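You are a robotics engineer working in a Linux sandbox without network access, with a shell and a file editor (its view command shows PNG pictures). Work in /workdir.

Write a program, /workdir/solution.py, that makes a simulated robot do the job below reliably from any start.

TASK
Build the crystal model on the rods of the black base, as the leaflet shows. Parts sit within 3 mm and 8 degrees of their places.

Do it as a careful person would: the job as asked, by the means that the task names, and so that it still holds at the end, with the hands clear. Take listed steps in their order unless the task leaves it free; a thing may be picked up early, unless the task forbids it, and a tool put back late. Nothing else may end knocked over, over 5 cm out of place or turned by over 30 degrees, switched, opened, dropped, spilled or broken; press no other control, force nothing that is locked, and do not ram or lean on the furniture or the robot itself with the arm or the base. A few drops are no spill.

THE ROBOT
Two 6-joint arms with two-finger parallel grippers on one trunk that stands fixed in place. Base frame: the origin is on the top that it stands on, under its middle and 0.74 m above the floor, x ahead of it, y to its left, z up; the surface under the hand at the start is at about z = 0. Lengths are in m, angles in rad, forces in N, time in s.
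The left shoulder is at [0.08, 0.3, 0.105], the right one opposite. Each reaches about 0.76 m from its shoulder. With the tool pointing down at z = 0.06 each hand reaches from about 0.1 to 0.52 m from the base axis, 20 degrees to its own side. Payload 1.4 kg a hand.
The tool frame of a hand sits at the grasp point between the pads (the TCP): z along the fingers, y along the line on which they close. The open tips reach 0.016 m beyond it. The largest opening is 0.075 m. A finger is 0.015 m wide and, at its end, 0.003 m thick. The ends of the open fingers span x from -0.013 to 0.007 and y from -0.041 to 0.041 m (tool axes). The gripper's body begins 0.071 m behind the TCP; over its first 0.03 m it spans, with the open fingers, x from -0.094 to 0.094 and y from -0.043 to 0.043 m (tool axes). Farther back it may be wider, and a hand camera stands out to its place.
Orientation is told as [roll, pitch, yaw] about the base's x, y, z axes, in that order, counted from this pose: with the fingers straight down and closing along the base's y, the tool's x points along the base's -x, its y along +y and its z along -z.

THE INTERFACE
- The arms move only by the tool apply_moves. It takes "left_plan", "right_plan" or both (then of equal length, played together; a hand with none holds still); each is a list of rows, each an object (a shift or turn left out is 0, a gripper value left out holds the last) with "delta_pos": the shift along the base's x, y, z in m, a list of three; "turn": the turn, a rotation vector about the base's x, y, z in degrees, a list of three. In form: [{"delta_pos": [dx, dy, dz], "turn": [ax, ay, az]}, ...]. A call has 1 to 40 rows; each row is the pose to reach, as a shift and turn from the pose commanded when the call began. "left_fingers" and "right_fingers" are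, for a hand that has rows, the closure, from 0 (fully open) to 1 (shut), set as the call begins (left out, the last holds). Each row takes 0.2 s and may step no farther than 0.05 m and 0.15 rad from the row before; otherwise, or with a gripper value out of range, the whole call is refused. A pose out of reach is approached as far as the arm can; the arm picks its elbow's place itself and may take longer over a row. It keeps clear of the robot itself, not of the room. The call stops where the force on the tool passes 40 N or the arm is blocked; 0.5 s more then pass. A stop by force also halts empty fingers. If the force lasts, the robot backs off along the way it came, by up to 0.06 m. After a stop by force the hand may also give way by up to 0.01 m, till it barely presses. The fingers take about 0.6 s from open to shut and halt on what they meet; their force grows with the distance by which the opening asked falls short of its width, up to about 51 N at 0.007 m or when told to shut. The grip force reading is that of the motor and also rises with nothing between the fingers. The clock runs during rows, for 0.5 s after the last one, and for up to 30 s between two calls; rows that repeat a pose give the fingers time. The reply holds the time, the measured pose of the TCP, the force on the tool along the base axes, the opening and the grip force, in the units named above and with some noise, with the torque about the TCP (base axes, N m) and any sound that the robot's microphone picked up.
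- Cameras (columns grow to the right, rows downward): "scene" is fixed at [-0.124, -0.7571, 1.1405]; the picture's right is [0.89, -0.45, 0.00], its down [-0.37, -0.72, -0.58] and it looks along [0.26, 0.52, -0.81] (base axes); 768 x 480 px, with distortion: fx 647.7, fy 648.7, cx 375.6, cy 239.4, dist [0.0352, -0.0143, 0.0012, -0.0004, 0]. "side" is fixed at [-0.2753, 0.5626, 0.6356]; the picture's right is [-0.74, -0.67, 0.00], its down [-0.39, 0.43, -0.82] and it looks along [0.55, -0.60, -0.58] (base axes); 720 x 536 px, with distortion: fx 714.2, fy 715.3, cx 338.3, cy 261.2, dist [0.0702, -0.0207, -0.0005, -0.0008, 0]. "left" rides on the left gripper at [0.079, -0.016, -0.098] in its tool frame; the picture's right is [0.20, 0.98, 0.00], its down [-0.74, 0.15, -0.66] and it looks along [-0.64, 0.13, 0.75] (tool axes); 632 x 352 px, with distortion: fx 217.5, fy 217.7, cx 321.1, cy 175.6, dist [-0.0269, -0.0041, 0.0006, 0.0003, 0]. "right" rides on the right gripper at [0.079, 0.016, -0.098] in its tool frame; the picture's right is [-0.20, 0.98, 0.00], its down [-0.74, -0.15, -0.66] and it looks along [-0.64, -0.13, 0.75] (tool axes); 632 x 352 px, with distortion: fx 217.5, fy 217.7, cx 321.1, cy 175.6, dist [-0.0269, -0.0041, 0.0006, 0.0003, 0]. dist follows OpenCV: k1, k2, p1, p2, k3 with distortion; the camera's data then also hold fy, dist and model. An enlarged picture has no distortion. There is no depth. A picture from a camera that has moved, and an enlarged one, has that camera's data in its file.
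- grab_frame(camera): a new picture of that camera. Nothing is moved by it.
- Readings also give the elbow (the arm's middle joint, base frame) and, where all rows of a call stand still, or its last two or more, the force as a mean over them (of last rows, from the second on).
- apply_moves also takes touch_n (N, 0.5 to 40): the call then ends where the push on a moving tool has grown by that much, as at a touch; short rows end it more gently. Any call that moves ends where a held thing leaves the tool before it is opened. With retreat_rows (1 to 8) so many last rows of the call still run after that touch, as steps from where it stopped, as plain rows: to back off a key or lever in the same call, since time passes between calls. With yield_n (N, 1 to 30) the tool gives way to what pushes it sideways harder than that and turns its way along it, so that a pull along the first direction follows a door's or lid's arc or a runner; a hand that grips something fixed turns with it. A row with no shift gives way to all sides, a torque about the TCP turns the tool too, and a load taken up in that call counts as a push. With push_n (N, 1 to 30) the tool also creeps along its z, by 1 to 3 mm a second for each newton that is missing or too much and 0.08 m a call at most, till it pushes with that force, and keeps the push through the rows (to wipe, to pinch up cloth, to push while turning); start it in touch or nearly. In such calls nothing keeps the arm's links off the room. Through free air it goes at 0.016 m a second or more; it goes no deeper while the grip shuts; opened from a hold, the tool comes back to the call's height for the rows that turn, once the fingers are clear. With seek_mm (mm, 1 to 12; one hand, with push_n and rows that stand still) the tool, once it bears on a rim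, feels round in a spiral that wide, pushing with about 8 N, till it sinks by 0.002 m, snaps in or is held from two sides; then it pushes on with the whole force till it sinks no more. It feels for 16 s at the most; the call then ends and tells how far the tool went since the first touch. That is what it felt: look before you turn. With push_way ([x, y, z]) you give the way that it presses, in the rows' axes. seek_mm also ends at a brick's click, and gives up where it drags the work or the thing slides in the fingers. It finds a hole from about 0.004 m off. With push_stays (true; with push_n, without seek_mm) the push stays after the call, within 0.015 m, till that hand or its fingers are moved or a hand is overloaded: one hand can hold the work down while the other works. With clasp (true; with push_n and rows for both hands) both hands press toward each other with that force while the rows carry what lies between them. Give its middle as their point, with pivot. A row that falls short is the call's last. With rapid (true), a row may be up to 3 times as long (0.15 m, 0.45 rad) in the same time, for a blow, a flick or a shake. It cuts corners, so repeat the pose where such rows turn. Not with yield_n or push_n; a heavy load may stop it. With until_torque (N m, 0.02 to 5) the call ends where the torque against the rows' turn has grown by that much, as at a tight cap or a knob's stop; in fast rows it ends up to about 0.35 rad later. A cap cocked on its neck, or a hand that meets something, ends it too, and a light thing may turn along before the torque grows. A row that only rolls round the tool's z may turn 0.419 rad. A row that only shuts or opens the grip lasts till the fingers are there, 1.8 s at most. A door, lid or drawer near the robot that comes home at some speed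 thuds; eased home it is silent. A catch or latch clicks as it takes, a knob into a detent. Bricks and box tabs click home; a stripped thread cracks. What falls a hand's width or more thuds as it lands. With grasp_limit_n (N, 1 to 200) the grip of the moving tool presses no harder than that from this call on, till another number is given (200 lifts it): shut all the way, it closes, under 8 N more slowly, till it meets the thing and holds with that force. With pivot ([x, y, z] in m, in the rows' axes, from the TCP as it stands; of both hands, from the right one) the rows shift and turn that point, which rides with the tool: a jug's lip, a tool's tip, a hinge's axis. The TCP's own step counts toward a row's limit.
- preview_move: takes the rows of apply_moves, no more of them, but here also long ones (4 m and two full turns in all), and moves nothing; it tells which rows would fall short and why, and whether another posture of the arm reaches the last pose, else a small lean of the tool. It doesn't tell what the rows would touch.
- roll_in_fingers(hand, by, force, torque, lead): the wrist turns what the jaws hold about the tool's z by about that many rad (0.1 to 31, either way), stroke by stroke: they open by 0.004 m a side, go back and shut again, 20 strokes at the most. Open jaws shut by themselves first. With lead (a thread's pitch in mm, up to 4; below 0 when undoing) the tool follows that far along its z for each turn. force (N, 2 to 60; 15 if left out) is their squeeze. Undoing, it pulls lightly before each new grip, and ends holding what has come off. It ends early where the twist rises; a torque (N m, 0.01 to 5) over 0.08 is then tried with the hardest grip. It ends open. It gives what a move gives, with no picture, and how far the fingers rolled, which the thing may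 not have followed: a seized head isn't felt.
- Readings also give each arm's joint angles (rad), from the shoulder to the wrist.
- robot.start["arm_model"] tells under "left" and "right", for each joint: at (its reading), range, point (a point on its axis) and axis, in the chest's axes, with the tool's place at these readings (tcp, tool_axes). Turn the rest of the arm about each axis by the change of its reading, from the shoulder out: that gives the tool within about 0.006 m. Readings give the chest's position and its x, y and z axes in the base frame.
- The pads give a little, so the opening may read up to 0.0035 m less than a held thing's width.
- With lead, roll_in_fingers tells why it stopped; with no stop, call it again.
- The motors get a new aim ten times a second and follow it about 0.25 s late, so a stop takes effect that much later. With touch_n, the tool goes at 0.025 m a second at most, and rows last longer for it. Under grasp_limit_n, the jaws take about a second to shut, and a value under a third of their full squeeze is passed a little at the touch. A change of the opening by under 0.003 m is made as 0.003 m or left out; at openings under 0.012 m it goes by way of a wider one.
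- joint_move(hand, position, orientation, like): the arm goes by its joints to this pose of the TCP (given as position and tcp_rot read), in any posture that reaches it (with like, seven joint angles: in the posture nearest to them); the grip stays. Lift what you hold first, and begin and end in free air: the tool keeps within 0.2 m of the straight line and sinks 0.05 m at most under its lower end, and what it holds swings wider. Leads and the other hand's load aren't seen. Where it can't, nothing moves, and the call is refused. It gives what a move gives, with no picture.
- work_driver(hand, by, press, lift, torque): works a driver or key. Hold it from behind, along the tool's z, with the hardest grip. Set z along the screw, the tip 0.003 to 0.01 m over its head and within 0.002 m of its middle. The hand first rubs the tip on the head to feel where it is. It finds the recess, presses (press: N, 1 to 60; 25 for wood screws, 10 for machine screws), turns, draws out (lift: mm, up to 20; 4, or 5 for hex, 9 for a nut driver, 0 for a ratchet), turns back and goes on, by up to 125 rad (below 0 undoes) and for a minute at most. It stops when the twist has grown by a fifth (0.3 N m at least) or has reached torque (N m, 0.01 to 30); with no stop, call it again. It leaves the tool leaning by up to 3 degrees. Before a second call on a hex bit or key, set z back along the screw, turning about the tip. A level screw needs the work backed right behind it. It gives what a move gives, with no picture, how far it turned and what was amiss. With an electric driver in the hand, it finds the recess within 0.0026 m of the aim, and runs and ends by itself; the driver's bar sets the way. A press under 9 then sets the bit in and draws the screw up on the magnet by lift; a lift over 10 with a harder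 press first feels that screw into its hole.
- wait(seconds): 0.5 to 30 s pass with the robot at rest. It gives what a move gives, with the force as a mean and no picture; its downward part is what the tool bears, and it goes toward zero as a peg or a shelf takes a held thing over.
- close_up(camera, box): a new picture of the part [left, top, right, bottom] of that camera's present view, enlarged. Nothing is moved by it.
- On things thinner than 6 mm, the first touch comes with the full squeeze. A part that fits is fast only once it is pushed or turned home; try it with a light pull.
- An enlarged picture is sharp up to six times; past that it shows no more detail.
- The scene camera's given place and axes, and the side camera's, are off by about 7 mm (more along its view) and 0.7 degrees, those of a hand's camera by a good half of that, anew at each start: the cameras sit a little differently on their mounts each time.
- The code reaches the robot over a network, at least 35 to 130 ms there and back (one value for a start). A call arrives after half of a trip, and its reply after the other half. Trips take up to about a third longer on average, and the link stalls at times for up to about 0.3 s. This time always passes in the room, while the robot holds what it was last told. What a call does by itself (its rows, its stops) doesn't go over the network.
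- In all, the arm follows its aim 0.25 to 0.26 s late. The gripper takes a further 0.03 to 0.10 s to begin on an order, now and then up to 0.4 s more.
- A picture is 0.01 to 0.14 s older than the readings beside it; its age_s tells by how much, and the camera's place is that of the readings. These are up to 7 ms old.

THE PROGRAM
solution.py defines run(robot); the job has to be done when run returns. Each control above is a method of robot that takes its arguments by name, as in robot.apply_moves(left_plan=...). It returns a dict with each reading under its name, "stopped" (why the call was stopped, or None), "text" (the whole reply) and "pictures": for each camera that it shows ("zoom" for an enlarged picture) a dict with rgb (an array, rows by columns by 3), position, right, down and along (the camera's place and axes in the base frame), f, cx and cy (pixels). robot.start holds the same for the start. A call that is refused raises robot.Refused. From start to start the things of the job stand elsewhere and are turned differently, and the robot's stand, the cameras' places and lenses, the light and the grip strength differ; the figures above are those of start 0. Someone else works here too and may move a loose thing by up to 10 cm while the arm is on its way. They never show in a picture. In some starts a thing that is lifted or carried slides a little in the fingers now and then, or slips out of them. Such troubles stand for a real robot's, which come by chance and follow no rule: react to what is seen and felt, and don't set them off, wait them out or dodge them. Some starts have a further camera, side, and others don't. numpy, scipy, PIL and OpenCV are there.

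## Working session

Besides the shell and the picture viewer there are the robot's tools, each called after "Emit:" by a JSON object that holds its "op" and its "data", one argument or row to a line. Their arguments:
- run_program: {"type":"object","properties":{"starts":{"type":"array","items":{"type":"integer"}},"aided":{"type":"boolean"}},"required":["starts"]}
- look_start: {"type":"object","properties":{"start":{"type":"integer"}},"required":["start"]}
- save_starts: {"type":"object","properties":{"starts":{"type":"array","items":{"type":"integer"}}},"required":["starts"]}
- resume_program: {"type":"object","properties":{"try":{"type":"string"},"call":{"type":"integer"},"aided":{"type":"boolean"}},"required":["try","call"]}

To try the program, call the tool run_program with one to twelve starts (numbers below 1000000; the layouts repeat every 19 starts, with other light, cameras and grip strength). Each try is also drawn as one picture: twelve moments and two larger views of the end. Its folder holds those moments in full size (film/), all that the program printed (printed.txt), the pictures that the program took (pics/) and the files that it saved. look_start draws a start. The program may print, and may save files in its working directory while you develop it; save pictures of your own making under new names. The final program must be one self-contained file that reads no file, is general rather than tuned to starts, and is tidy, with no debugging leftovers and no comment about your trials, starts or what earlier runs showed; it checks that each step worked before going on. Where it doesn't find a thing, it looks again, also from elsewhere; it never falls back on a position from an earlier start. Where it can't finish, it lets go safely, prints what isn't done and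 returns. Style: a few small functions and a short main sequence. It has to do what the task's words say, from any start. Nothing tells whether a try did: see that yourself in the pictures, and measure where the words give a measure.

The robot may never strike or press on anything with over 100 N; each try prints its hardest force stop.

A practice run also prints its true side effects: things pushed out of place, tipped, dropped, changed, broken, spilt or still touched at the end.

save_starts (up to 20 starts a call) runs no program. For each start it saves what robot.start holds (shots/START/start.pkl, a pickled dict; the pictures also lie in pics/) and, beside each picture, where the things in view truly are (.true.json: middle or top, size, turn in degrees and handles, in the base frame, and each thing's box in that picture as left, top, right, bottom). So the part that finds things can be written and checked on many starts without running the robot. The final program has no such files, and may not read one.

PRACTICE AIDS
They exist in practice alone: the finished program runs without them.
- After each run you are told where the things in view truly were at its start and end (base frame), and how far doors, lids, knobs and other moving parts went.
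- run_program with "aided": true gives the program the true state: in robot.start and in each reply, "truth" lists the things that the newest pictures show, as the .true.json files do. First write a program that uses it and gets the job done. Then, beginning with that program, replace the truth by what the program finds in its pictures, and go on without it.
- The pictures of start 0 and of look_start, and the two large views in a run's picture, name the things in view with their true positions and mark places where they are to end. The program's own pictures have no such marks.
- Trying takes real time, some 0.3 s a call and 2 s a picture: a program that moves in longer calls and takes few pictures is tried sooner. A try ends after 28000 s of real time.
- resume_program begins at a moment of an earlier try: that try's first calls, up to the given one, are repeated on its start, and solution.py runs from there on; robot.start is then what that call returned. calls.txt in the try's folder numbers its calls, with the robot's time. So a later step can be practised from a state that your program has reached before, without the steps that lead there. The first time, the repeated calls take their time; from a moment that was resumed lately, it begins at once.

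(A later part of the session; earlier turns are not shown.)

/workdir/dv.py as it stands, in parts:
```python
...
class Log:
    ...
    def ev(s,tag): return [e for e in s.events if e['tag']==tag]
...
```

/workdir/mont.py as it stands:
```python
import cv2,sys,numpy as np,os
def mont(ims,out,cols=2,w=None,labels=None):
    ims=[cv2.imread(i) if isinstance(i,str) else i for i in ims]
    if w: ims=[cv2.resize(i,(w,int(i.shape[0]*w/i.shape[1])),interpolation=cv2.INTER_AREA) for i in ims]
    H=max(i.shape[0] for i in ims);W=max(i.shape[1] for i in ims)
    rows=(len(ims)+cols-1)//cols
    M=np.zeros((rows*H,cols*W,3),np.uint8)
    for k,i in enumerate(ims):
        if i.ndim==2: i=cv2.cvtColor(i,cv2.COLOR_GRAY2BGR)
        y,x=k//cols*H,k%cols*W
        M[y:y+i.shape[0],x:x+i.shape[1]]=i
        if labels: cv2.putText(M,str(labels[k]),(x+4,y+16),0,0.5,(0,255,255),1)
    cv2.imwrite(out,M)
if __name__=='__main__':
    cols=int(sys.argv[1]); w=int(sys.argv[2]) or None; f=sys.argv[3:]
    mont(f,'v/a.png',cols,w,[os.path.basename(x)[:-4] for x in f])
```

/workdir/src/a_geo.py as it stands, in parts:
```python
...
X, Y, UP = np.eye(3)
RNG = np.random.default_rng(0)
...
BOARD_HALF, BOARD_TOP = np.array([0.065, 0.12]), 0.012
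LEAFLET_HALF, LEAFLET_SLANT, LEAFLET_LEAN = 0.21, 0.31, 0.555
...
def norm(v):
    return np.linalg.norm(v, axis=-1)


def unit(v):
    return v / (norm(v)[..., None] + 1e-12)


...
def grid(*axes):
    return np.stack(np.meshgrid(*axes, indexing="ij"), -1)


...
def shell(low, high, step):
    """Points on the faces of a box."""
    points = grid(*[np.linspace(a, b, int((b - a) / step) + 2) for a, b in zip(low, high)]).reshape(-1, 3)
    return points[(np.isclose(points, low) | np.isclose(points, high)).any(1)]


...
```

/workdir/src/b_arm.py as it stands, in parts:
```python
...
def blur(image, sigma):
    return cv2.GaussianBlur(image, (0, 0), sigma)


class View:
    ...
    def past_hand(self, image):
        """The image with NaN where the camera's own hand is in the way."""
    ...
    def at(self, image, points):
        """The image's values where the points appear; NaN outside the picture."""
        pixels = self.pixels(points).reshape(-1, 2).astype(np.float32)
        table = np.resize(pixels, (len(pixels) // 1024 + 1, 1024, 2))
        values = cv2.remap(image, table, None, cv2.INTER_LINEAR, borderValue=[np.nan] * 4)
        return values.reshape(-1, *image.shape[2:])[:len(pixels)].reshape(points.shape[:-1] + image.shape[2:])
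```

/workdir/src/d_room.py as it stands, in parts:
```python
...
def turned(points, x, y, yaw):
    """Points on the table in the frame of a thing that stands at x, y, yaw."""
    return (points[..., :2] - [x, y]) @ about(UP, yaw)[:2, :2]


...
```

View /workdir/v/a.png

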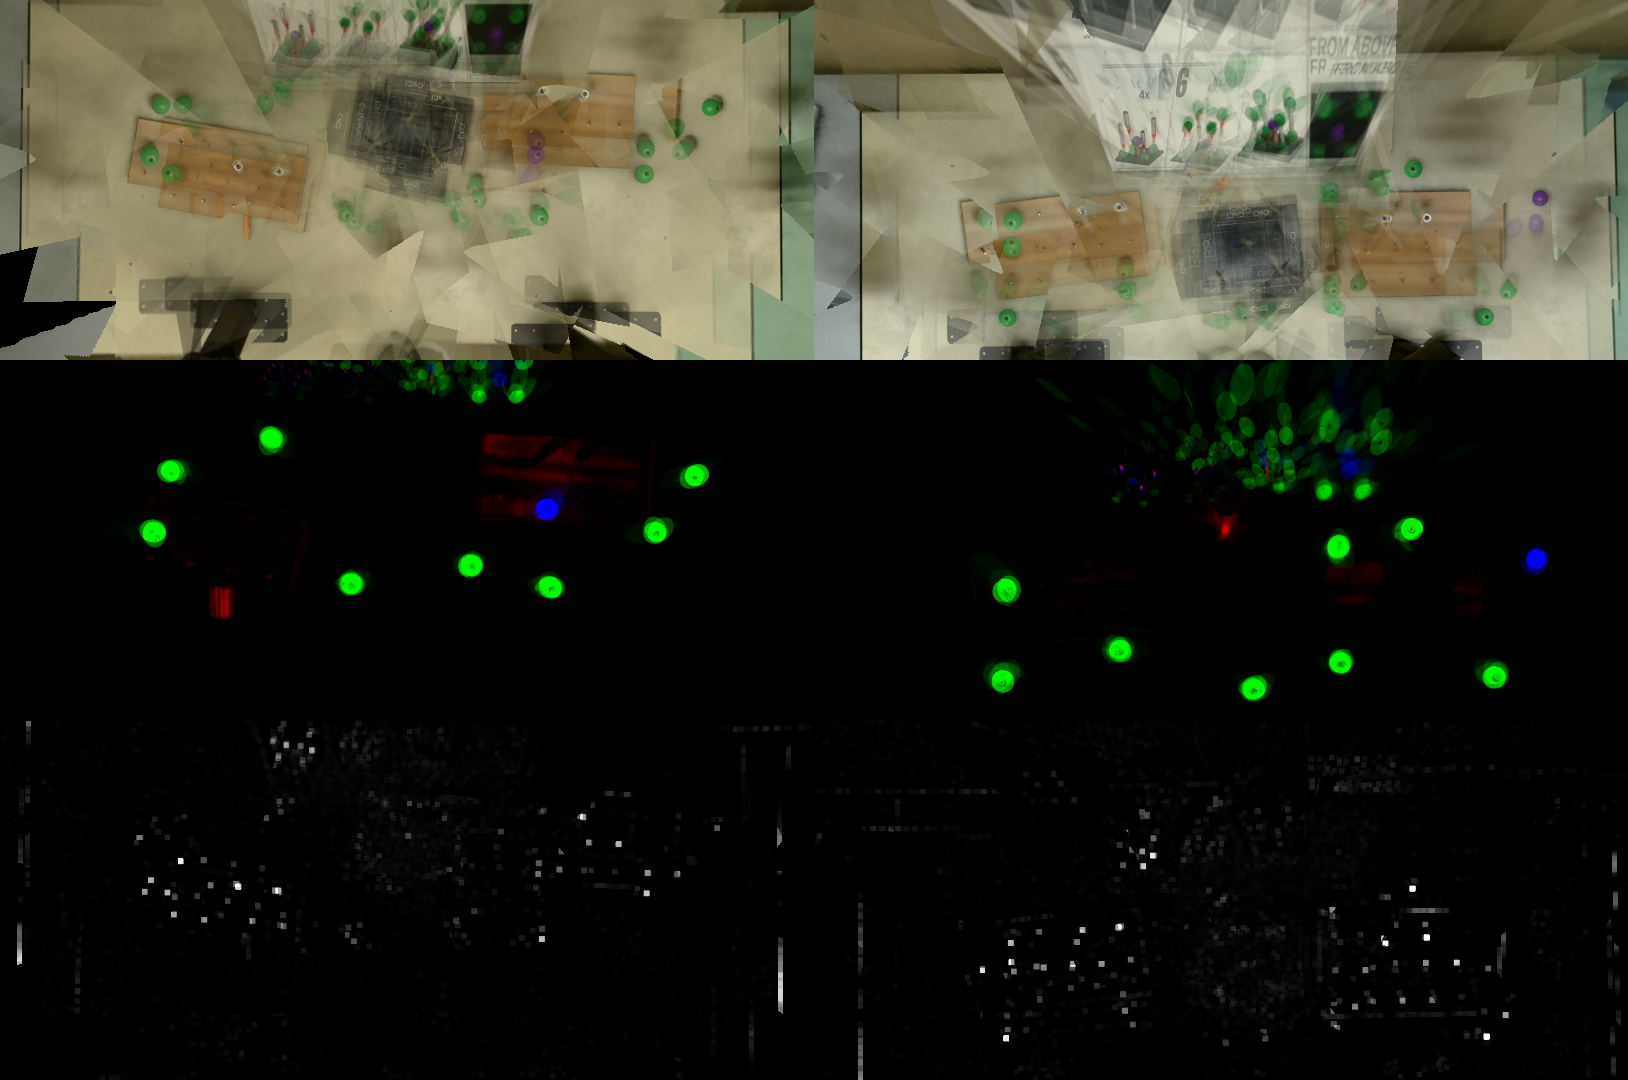

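```bash
cd /workdir && cat > src/f_parts.py <<'E'


# ---------------------------------------------------------------- seeing the parts

class Kind:
    """A sort of part: a ball or a tube with a bore along its axis, and a measure of its colour."""

    def __init__(self, name, count, radius, length, tint, contrast):
        self.name, self.count, self.radius, self.half = name, count, radius, length / 2
        self.tint, self.contrast = tint, contrast
        self.ball = length < 3 * radius


GREEN = Kind("green ball", 8, 0.017, 0.033, lambda r, g, b: (g - np.maximum(r, b)) / (g + 25), 0.4)
PURPLE = Kind("purple ball", 1, 0.0155, 0.030, lambda r, g, b: ((r + 2 * b) / 3 - g) / (b + 25), 0.5)
ORANGE = Kind("orange spacer", 1, 0.0065, 0.047, lambda r, g, b: (2 * r - g - b) / (2 * r + 40), 0.3)
WHITE = Kind("white spacer", 4, 0.0065, 0.057, lambda r, g, b: np.log(b + 20) - 0.5 * np.log(r + 20), 0.3)
KINDS = ORANGE, PURPLE, GREEN, WHITE
BORE = 0.0035


class Part:
    def __init__(self, kind, centre, axis=UP):
        self.kind, self.centre, self.axis = kind, centre, axis
        self.rod, self.failures = None, 0

    def spine(self, count=9):
        return self.centre + np.linspace(-1, 1, count)[:, None] * self.axis * self.kind.half * (not self.kind.ball)

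    def posts(self):
        top = self.kind.radius * (1 if self.kind.ball else norm(self.axis[:2]))
        return [(point + top * UP, self.kind.radius) for point in self.spine(1 if self.kind.ball else 9)]

    def box(self, slack):
        return (self.spine(2)[:, None] + shell([-1] * 3, [1] * 3, 3) * (self.kind.radius + slack) * 0.8).reshape(-1, 3)


def search(score, starts, spread, rounds, count=500):
    """Maximise score(trials, scale) by breeding from the best trials at a shrinking scale."""
    for k in range(rounds):
        scale, size = 0.65 ** k, count if k else 4 * count
        a, b, c = starts[RNG.integers(len(starts), size=(3, size))]
        trials = np.vstack([starts, a + 0.4 * (b - c) * (k > 2) + RNG.normal(size=a.shape) * spread * scale])
        scores = score(trials, scale)
        starts = trials[np.argsort(-scores)[:25]]
    return starts[0], scores.max()


def layer(view, kind, width):
    """The picture as it is compared across outlines: a kind's tint, or else colours on a log scale."""
    image = blur(view.rgb, max(0.5, 0.7 * width))
    return kind.tint(*np.moveaxis(image, -1, 0)) / kind.contrast if kind else np.log(image + 20)


def outline(kind, centre, axis, eye):
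    """Points on the outlines of parts as the eye sees them, and the outward normals there."""
    centre, axis = centre[:, None], axis[:, None]
    sight, angle = unit(centre - eye), np.linspace(0.1, 2 * np.pi + 0.1, 32 if kind.ball else 16, endpoint=False)[:, None]
    side = unit(np.cross(UP + 0.01 * X if kind.ball else axis, sight))
    along = np.cross(sight, side)
    if kind.ball:
        normals = np.cos(angle) * side + np.sin(angle) * along
        return centre + normals * kind.radius / np.sqrt(1 - (kind.radius / norm(centre - eye)[..., None]) ** 2), normals
    facing = (axis * sight).sum(-1, keepdims=True)
    depth = np.cross(axis, side) * np.sign(facing)
    ends = centre + np.sign(np.sin(angle)) * kind.half * axis + kind.radius * (np.cos(angle) * side - np.sin(angle) * depth)
    hand, place = grid([-1, 1], np.linspace(-0.95, 0.95, 14)).reshape(-1, 2).T[..., None]
    flanks = centre + place * kind.half * axis + hand * kind.radius * side
    normals = unit(np.cos(angle) * abs(facing) * side + np.sin(angle) * along)
    return np.hstack([ends, flanks]), np.hstack([normals, hand * side])


def edge_evidence(view, image, points, normals, width):
    """0 to 1: how well edges follow an outline. For a tint, the inside has to be the stronger."""
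    step = np.nan_to_num(view.at(image, points - width * normals) - view.at(image, points + width * normals))
    step = 4 * norm(step) if image.ndim == 3 else np.maximum(3 * step, 0)
    return (step / (step + 1)).mean(-1)


def hole_evidence(view, shade, kind, centre, axis):
    """0 to 1: how clearly the near end of the bore shows as a dark disc with a brighter rim."""
    facing = (axis * unit(view.p - centre)).sum(-1, keepdims=True)
    end = (centre + np.sign(facing) * kind.half * axis)[:, None]
    side, angle = unit(np.cross(axis, [0.6, 0.7, 0.1]))[:, None], np.arange(12)[:, None] * np.pi / 6
    ring = np.cos(angle) * side + np.sin(angle) * np.cross(axis[:, None], side)
    step = np.nan_to_num(view.at(shade, end + 1.45 * BORE * ring) - view.at(shade, end + 0.7 * BORE * ring))
    return np.clip(step / 0.5, -0.5, 1).mean(-1) * np.clip(abs(facing[:, 0]) / 0.25, 0, 1)


def evidence(view, kind, centre, axis, width):
    """How well parts at these poses explain the view, at a coarseness of width."""
    pixels = width * view.scale(centre[0])
    points, normals = outline(kind, centre, axis, view.p)
    if kind.ball:
        return edge_evidence(view, layer(view, kind, pixels), points, normals, width)
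    colours = layer(view, None, pixels)
    holes = hole_evidence(view, colours.max(-1), kind, centre, axis)
    tinted = edge_evidence(view, layer(view, kind, pixels), points, normals, width)
    return 0.5 * edge_evidence(view, colours, points, normals, width) + 0.25 * tinted + 0.25 * holes


def fit_part(view, kind, starts, reach, swing, penalty=None):
    """Centre, axis and score of the best pose near the starts, which are rows of centre and axis."""
    def score(poses, scale):
        width = max(0.5 * reach * scale, 0.0003, 0.8 / view.scale(poses[0, :3]))
        centre, axis = poses[:, :3], unit(poses[:, 3:])
        return evidence(view, kind, centre, axis, min(width, 0.003)) - (penalty(centre, axis) if penalty else 0)

    pose, value = search(score, starts, np.repeat([reach, swing], 3) * 0.6, 10)
    return pose[:3], unit(pose[3:]) * (1 if pose[5] >= 0 else -1), value


def fit_bore(view, kind, centre, axis, swing):
    """Direction of a ball's bore, and how clearly it shows."""
    shade = layer(view, None, 0.0004 * view.scale(centre)).max(-1)
    best, value = search(lambda axes, scale: hole_evidence(view, shade, kind, centre, unit(axes)), axis[None], swing, 8)
    return unit(best) * (1 if best[2] >= 0 else -1), value


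def resting_poses(kind, point, eye):
    """Ways for a part to stand or lie on the table or a board so that it is seen at the point."""
    poses = []
    for floor in 0, BOARD_TOP:
        def level(z):
            return point + (eye - point) * (z - point[2]) / (eye[2] - point[2])
        poses += [np.r_[level(floor + kind.half), UP]] * 6
        for yaw in np.arange(0, np.pi, 0.26) if not kind.ball else ():
            poses.append(np.r_[level(floor + kind.radius), np.cos(yaw), np.sin(yaw), 0])
    return np.array(poses)


def hovering(kind):
    """Penalty for poses in which a part would not rest on the table or a board."""
    def penalty(centre, axis):
        drop = kind.half if kind.ball else kind.half * abs(axis[:, 2]) + kind.radius * norm(axis[:, :2])
        return 15 * np.maximum(abs(centre[:, 2] - drop - BOARD_TOP / 2) - BOARD_TOP / 2 - 0.003, 0)
    return penalty


def consensus(scene, views, images, height):
    """Table points at a height, and the mean of the images there, weighted by how well each view sees them."""
    points = grid(np.arange(0.05, 0.7, 0.002), np.arange(-0.66, 0.66, 0.002), [height])[:, :, 0]
    total, weights = 0, 0.1
    for view, image in zip(views, images):
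        values, sight = view.at(view.past_hand(image), points), view.p - points
        weight = (0.3 * sight[..., 2] / norm(sight) ** 2) ** 2 * np.isfinite(values)
        total, weights = total + np.nan_to_num(values) * weight, weights + weight
    back, aside = np.moveaxis(turned(points, *scene.leaflet), -1, 0)
    return points, total / weights * ((back < -0.002) | (abs(aside) > LEAFLET_HALF + 0.005))


def peaks(points, values, apart, count):
    """The highest places of a map, no two closer than apart."""
    values, found = values.copy(), []
    for _ in range(count):
        best = np.unravel_index(values.argmax(), values.shape)
        found.append((values[best], points[best]))
        values[norm(points - points[best]) < apart] = -np.inf
    return found


def find_boards(scene, views):
    """x, y and yaw of the wooden boards."""
    wood = [np.clip(6 * (v.rgb[..., 0] - v.rgb[..., 1]) / (v.rgb[..., 0] + 20) - 0.3, 0, 0.6) / 0.6 for v in views]
    points, share = consensus(scene, views, wood, BOARD_TOP)
    offsets, boards = grid(*[np.arange(-75, 76) * 0.002] * 2), []
    yaws = np.radians(np.arange(-90, 90, 2))
    masks = [(abs(turned(offsets, 0, 0, yaw)) < BOARD_HALF).all(-1) for yaw in yaws]
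    scores = np.array([cv2.filter2D(np.float32(share), -1, mask / mask.sum(), borderType=cv2.BORDER_CONSTANT) for mask in masks])
    poses = np.dstack([points[..., :2], yaws[scores.argmax(0)] / 1000])
    return [pose * [1, 1, 1000] for score, pose in peaks(poses, scores.max(0), 0.2, 2) if score > 0.5]


def candidates(scene, views, kind):
    """Places where parts of a kind seem to be, the likeliest first, each with its score."""
    size = np.ones((55, 55) if kind.ball else (25, 25))
    images = [np.minimum(cv2.morphologyEx(layer(v, kind, 0), cv2.MORPH_TOPHAT, size), 1) for v in views]
    found = []
    for height in [0.022] if kind.ball else [0.012, 2 * kind.half, 2 * kind.half + BOARD_TOP]:
        points, share = consensus(scene, views, images, height)
        found += peaks(points, blur(share, 0.5 * kind.radius / 0.002), 0.028, kind.count + 6)
    return sorted(found, key=lambda f: -f[0])
E
cat > chk.py <<'E'
from dv import *
for run in sorted(glob.glob('runs/008*')):
    L=Log(run); V=[L.view(v) for v in L.ev('survey')[0]['views']+L.ev('cal')[0]['views']]; sc=L.scene
    t=time.time(); B=find_boards(sc,V); print(L.n,'boards',[(b[:2].round(3).tolist(),round(np.degrees(b[2]))) for b in B],[(t['centre'],t['yaw']+90) for t in L.truth0 if t['name']=='peg board'],round(time.time()-t,1))
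    for k in KINDS:
        T=np.array([t['centre'] for t in L.truth0 if t['name']==k.name]); t=time.time()
        C=candidates(sc,V,k)
        print('  ',k.name,round(time.time()-t,1),' '.join(f"{s:.2f}{'*'+str(norm(T[:,:2]-p[:2]).argmin()) if norm(T[:,:2]-p[:2]).min()<0.025 else ''}" for s,p in C[:k.count+8]))
E
python3 chk.py
```

```text
19 boards [([0.276, 0.186], 2), ([0.274, -0.31], -12)] [([0.269, -0.307, 0.012], -10.0)] 1.6
   orange spacer 2.0 0.87*0 0.83*0 0.77 0.74 0.70 0.66 0.66 0.65 0.63
   purple ball 0.7 0.85*0 0.82 0.55 0.55 0.51 0.49 0.49
   green ball 0.7 0.90*6 0.89*2 0.89*5 0.89*4 0.88*1 0.88*0 0.87*3 0.86*7 0.35 0.34 0.32 0.30 0.29 0.29
   white spacer 2.0 0.96 0.94 0.93 0.92 0.92 0.89 0.89 0.88 0.86 0.85 0.85*1 0.83
20 boards [([0.444, -0.222], -2), ([0.342, 0.296], -10)] [([0.344, 0.295, 0.012], -10.0)] 1.4
   orange spacer 1.7 0.81 0.79 0.77 0.76*0 0.71 0.68 0.64 0.62 0.61
   purple ball 0.7 0.92*0 0.71 0.65 0.62 0.55 0.52 0.51
   green ball 0.7 0.90*4 0.89*0 0.89*2 0.89*3 0.88*5 0.87*1 0.86*6 0.85*7 0.37 0.35 0.31 0.31 0.29 0.27
   white spacer 1.7 0.96 0.95 0.94 0.92 0.92 0.90 0.90 0.88 0.88 0.87 0.84 0.83*3
21 boards [([0.41, -0.2], 2), ([0.436, 0.278], 6)] [([0.439, 0.267, 0.012], 3.0)] 1.4
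   orange spacer 1.7 0.86 0.82 0.81*0 0.80 0.80*0 0.79 0.77 0.75 0.73
   purple ball 0.6 0.89*0 0.87 0.78 0.67 0.66 0.66 0.63
   green ball 0.6 0.89*0 0.89*6 0.88*7 0.88*4 0.87*3 0.86*1 0.86*2 0.84*5 0.45 0.36 0.34 0.34 0.31 0.31
   white spacer 1.8 0.97 0.96 0.96 0.96 0.92 0.91*0 0.91*3 0.90 0.90*0 0.90*0 0.89 0.89*3
22 boards [([0.414, 0.422], 0), ([0.44, -0.104], 6)] [([0.449, -0.109, 0.012], 5.0)] 1.4
   orange spacer 1.6 0.86*0 0.83 0.83 0.81*0 0.79 0.78 0.78 0.78 0.77
   purple ball 0.6 0.84*0 0.71 0.67 0.66 0.62 0.59 0.55
   green ball 0.6 0.92*0 0.91*7 0.89*5 0.88*3 0.88*2 0.87*1 0.85*6 0.85*4 0.50 0.46 0.41 0.41 0.39 0.37
   white spacer 1.7 0.96 0.95 0.93 0.93 0.92 0.92 0.92 0.91*0 0.90*0 0.90 0.90 0.90
23 boards [([0.36, -0.118], 0), ([0.398, 0.36], 10)] [([0.355, -0.12, 0.012], 0.0)] 1.6
   orange spacer 1.6 0.86*0 0.86*0 0.81 0.78*0 0.77 0.77 0.76 0.75 0.72
   purple ball 0.6 0.90 0.80*0 0.56 0.53 0.50 0.50 0.48
   green ball 0.7 0.89*1 0.88*0 0.88*3 0.87*2 0.85*5 0.84*6 0.84*7 0.83*4 0.45 0.38 0.34 0.33 0.33 0.32
   white spacer 1.6 0.93 0.90 0.90 0.90 0.89 0.89 0.87 0.86 0.86 0.85 0.85 0.84
26 boards [([0.256, -0.266], 0), ([0.258, 0.246], 10)] [([0.272, 0.242, 0.012], 6.0)] 1.0
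   orange spacer 1.1 0.89*0 0.88*0 0.85 0.80 0.78 0.74 0.73 0.72 0.71
   purple ball 0.4 0.87 0.84*0 0.78 0.74 0.67 0.60 0.56
   green ball 0.5 0.88*3 0.88*0 0.88*6 0.87*1 0.87*4 0.87*7 0.84*2 0.84*5 0.36 0.35 0.33 0.33 0.30 0.30
   white spacer 1.2 0.92 0.90 0.90 0.89 0.89 0.87 0.87 0.87*0 0.86 0.86 0.85 0.85
```

```bash
cd /workdir && ls && wc -l src/* && cat src/a_geo.py src/b_arm.py
```

```text
build.sh
cal.pkl
cal2.pkl
chk.py
chk2.py
dv.py
lib0.py
mont.py
old
pics
plot.py
runs
shots
solution.py
src
start0
v
vis0.py
x1.py
  110 src/a_geo.py
  158 src/b_arm.py
  101 src/c_base.py
  121 src/d_room.py
   90 src/e_setup.py
  182 src/f_parts.py
   46 src/z_dev.py
  808 total
"""Builds the CsCl crystal model: threads spacers and balls on the rods in the leaflet's order."""
import cv2
import numpy as np
from scipy.optimize import least_squares
from scipy.spatial import cKDTree
from scipy.spatial.transform import Rotation

X, Y, UP = np.eye(3)
RNG = np.random.default_rng(0)

# The kit.
PLATE_TOP, PLATE_HALF, SQUARE_HALF = 0.012, 0.075, 0.0445
ROD_RADIUS = 0.003
ROD_TIPS = np.array([[0, 0, 0.088]] + [[x, y, 0.133] for x in (-0.045, 0.045) for y in (-0.045, 0.045)])
BOARD_HALF, BOARD_TOP = np.array([0.065, 0.12]), 0.012
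LEAFLET_HALF, LEAFLET_SLANT, LEAFLET_LEAN = 0.21, 0.31, 0.555

# The arms.
DOWN = np.diag([-1.0, 1.0, -1.0])
UPPER_ARM, FOREARM, CRANK = 0.264, np.hypot(0.245, 0.06), np.arctan2(0.06, 0.245)
WRIST_LINK, TCP_FROM_WRIST = 0.074, np.array([0.044, 0, 0.1662])
LIMITS = np.array([[-2.0, -1.5, 0.45, -1.5, -1.5, -2.0], [2.0, 2.0, 2.98, 1.5, 1.5, 2.0]])
FINGERTIPS = np.array([[0.0053, -0.039, 0.016], [0.0053, 0.039, 0.016]])
WIDEST = 0.075


# ---------------------------------------------------------------- geometry

def norm(v):
    return np.linalg.norm(v, axis=-1)


def unit(v):
    return v / (norm(v)[..., None] + 1e-12)


def turn(vector):
    return Rotation.from_rotvec(vector).as_matrix()


def turn_of(matrix):
    return Rotation.from_matrix(matrix).as_rotvec()


def about(axis, angle):
    return turn(np.multiply.outer(angle, axis))


def grid(*axes):
    return np.stack(np.meshgrid(*axes, indexing="ij"), -1)


def placed(points, p, R):
    """Points of a body at each of the given poses."""
    return points @ np.swapaxes(R, -1, -2) + p[..., None, :]


def hand_axes(heading, lean):
    """Tool axes with level jaws, the fingers leaning from straight down toward the heading."""
    return about(UP, heading) @ about(Y, -lean) @ DOWN


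def links(side, q):
    """Shoulder, elbow, end of the forearm and wrist for the joint angles q."""
    yaw, lift, bend, pitch = q.T[:4]
    out = np.stack([np.cos(yaw), np.sin(yaw), 0 * yaw], -1)
    chain = [np.array([0.06, 0.3 * side, 0.105]) + 0.02 * out]
    for length, angle in (UPPER_ARM, lift), (FOREARM, lift + bend - CRANK), (WRIST_LINK, lift + bend + pitch):
        chain.append(chain[-1] + length * (out * np.sin(angle)[..., None] + UP * np.cos(angle)[..., None]))
    return np.stack(chain)


def forward(side, q):
    yaw, lift, bend, pitch, sway, roll = q.T
    R = about(UP, yaw) @ about(Y, lift + bend + pitch - np.pi) @ about(X, sway) @ about(UP, roll) @ DOWN
    return links(side, q)[-1] + R @ TCP_FROM_WRIST, R


def inverse(side, p, R):
    """Joint angles for tool poses; a pose out of reach gives a stretched arm, outside LIMITS."""
    x, y, z = (p - R @ TCP_FROM_WRIST - [0.06, 0.3 * side, 0.105]).T
    yaw = np.arctan2(y, x)
    M = about(UP, -yaw) @ R
    lean, sway = np.arctan2(M[..., 0, 2], -M[..., 2, 2]), np.arcsin(np.clip(M[..., 1, 2], -1, 1))
    M = about(X, -sway) @ about(Y, lean) @ M @ DOWN
    r, z = np.hypot(x, y) - 0.02 - WRIST_LINK * np.sin(lean), z + WRIST_LINK * np.cos(lean)
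    cosine = (r * r + z * z - UPPER_ARM ** 2 - FOREARM ** 2) / (2 * UPPER_ARM * FOREARM)
    elbow = np.arccos(np.clip(cosine, -1, 1))
    lift = np.arctan2(r, z) - np.arctan2(FOREARM * np.sin(elbow), UPPER_ARM + FOREARM * np.cos(elbow))
    bend = elbow + CRANK
    return np.stack([yaw, lift, bend, np.pi - lean - lift - bend, sway, np.arctan2(M[..., 1, 0], M[..., 0, 0])], -1)


def shell(low, high, step):
    """Points on the faces of a box."""
    points = grid(*[np.linspace(a, b, int((b - a) / step) + 2) for a, b in zip(low, high)]).reshape(-1, 3)
    return points[(np.isclose(points, low) | np.isclose(points, high)).any(1)]


def hand_pieces(side, opening):
    """Surface points of the two fingers, the slide, the motors, the strut and the camera, in the tool frame."""
    finger = np.unique(np.vstack([shell([max(-0.006 - back, -0.095), opening / 2, 0.016 - back],
                                        [0.007, opening / 2 + min(0.003 + 0.33 * back, 0.026), 0.016 - back], 0.009)
                                  for back in np.arange(0, 0.08, 0.007)]), axis=0)
    slide = max(0.044, opening / 2 + 0.026)
    return [finger, finger * [1, -1, 1],
            shell([-0.097, -slide, -0.08], [0.007, slide, -0.064], 0.012),
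            shell([-0.1, -0.036, -0.2], [-0.014, 0.036, -0.087], 0.025),
            shell([-0.015, -0.018, -0.122], [0.075, 0.018, -0.11], 0.015),
            shell([0.071, -0.018 * side - 0.016, -0.124], [0.103, -0.018 * side + 0.016, -0.092], 0.012)]


# ---------------------------------------------------------------- arms

class Trouble(Exception):
    """A step did not work out."""


class Arm:
    """One arm. Its poses are true ones: the readings corrected by the calibration."""

    def __init__(self, robot, name, side):
        self.robot, self.name, self.side = robot, name, side
        self.offsets, self.mount_error = np.zeros(6), np.zeros(6)
        self.load = np.zeros((0, 3))
        self.take(robot.start)
        self.command = self.read

    def take(self, reply):
        R = Rotation.from_euler("xyz", reply[self.name + "_tcp_rot"]).as_matrix() @ DOWN
        self.read = inverse(self.side, np.array(reply[self.name + "_position"]), R)
        self.opening = reply[self.name + "_opening"]

    @property
    def q(self):
        return self.read + self.offsets

    @property
    def pose(self):
        return forward(self.side, self.q)

    def mount(self, error):
        """The camera's place and axes (right, down, along) in the tool frame."""
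        along, right = unit(np.array([[-0.6427, 0.1333 * self.side, 0.7545], [0.2031 * self.side, 0.9792, 0]]))
        axes = np.array([right, np.cross(along, right), along]).T
        return [0.0786, -0.016 * self.side, -0.0982] + error[:3], turn(error[3:]) @ axes

    def camera(self, q, error=None):
        p, R = forward(self.side, q)
        place, axes = self.mount(self.mount_error if error is None else error)
        return p + R @ place, R @ axes

    def reaches(self, q):
        return np.all([(a > LIMITS[0]) & (a < LIMITS[1]) for a in (q, q - self.offsets)], axis=(0, -1))

    def shape(self):
        return np.vstack([*hand_pieces(self.side, self.opening), self.load])

    def play(self, commands, **options):
        """Send joint commands as rows; tells whether they ran without a stop."""
        (p0, R0), (p, R) = forward(self.side, self.command), forward(self.side, np.array(commands))
        rows = [{"delta_pos": d.tolist(), "turn": t.tolist()} for d, t in zip(p - p0, np.degrees(turn_of(R @ R0.T)))]
        reply = self.robot.apply_moves(**{self.name + "_plan": rows}, **options)
        self.take(reply)
        self.command = self.read if reply["stopped"] else commands[-1]
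        return not reply["stopped"]

    def travel(self, waypoints):
        """Move through free air, joint by joint in step."""
        commands = [self.command]
        for goal in waypoints:
            p, R = forward(self.side, np.linspace(commands[-1], goal - self.offsets, 20))
            stride = max(norm(np.diff(p, axis=0)).max() / 0.04, norm(turn_of(R[1:] @ R[:-1].swapaxes(1, 2))).max() / 0.13)
            commands += list(np.linspace(commands[-1], goal - self.offsets, int(20 * stride) + 2)[1:])
        commands.append(commands[-1])
        for first in range(1, len(commands), 40):
            if not self.play(commands[first:first + 40]):
                raise Trouble(f"the {self.name} arm was stopped on its way")
        self.command = self.command + 0.3 * (self.read - self.command)

    def slide(self, p, R, stride=0.012, **options):
        """Move straight to a pose nearby, allowing for the present lag behind the command."""
        p0, R0 = self.pose
        swing = turn_of(R @ R0.T)
        t = np.linspace(0, 1, int(max(norm(p - p0) / stride, norm(swing) / 0.08)) + 2)[1:, None]
        path = inverse(self.side, p0 + t * (p - p0), turn(t * swing) @ R0)
        return self.play(path + self.command - self.q, **options)

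    def settle(self, p, R, tolerance=0.001):
        for _ in range(5):
            if norm(self.pose[0] - p) < tolerance or not self.slide(p, R):
                return

    def jaws(self, opening, force=200, rows=3):
        self.play([self.command] * rows, grasp_limit_n=force, **{self.name + "_fingers": 1 - opening / WIDEST})

    def look(self, points=None, border=12):
        """A picture from this hand, enlarged on the points if there are any."""
        if points is None:
            return View(self, self.robot.grab_frame(camera=self.name)["pictures"][self.name])
        pixels = wide_pixels(points, *self.camera(self.q))
        low, high = pixels.min(0) - border, pixels.max(0) + border
        size = np.minimum(PICTURE * max(*(high - low) / PICTURE, 1 / 6), PICTURE)
        corner = np.clip((low + high - size) / 2, 0, PICTURE - size)
        reply = self.robot.close_up(camera=self.name, box=[int(v) for v in (*corner, *corner + size)])
        return View(self, reply["pictures"]["zoom"])


# ---------------------------------------------------------------- pictures

PICTURE, FOCAL, CENTRE = np.array([632, 352]), 217.5, np.array([321.1, 175.6])


def wide_pixels(points, p, R):
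    local = (points - p[..., None, :]) @ R
    return CENTRE + FOCAL * local[..., :2] / np.maximum(local[..., 2:], 1e-3)


def blur(image, sigma):
    return cv2.GaussianBlur(image, (0, 0), sigma)


class View:
    """A hand camera's picture without distortion, with the place that it was taken from."""

    def __init__(self, arm, picture):
        self.arm, self.f, self.centre = arm, picture["f"], np.array([picture["cx"], picture["cy"]])
        self.rgb = picture["rgb"].astype(np.float32)
        if "dist" in picture:
            K = np.array([[self.f, 0, self.centre[0]], [0, self.f, self.centre[1]], [0, 0, 1]])
            self.rgb = cv2.undistort(self.rgb, K, np.array(picture["dist"]))
        self.grey = self.rgb.mean(2)
        self.opening = arm.opening
        place, axes = arm.mount(np.zeros(6))
        tool = np.array([picture[k] for k in ("right", "down", "along")]).T @ axes.T
        self.read = inverse(arm.side, picture["position"] - tool @ place, tool)
        self.place()

    def place(self):
        self.p, self.R = self.arm.camera(self.read + self.arm.offsets)

    def past_hand(self, image):
        """The image with NaN where the camera's own hand is in the way."""
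        place, axes = self.arm.mount(self.arm.mount_error)
        image = image.copy()
        for piece in hand_pieces(self.arm.side, self.opening - 0.003)[:3]:
            pixels = (wide_pixels(piece, place, axes) - CENTRE) * self.f / FOCAL + self.centre
            cv2.fillConvexPoly(image, cv2.convexHull(np.int32(pixels)), [np.nan] * 4)
        return image

    def pixels(self, points):
        local = (points - self.p) @ self.R
        return self.centre + self.f * local[..., :2] / np.maximum(local[..., 2:], 1e-3)

    def rays(self, pixels):
        flat = (pixels - self.centre) / self.f
        return unit(flat @ self.R.T[:2] + self.R[:, 2])

    def scale(self, point):
        """Pixels to the metre at a point."""
        return self.f / norm(point - self.p)

    def at(self, image, points):
        """The image's values where the points appear; NaN outside the picture."""
        pixels = self.pixels(points).reshape(-1, 2).astype(np.float32)
        table = np.resize(pixels, (len(pixels) // 1024 + 1, 1024, 2))
        values = cv2.remap(image, table, None, cv2.INTER_LINEAR, borderValue=[np.nan] * 4)
        return values.reshape(-1, *image.shape[2:])[:len(pixels)].reshape(points.shape[:-1] + image.shape[2:])
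```

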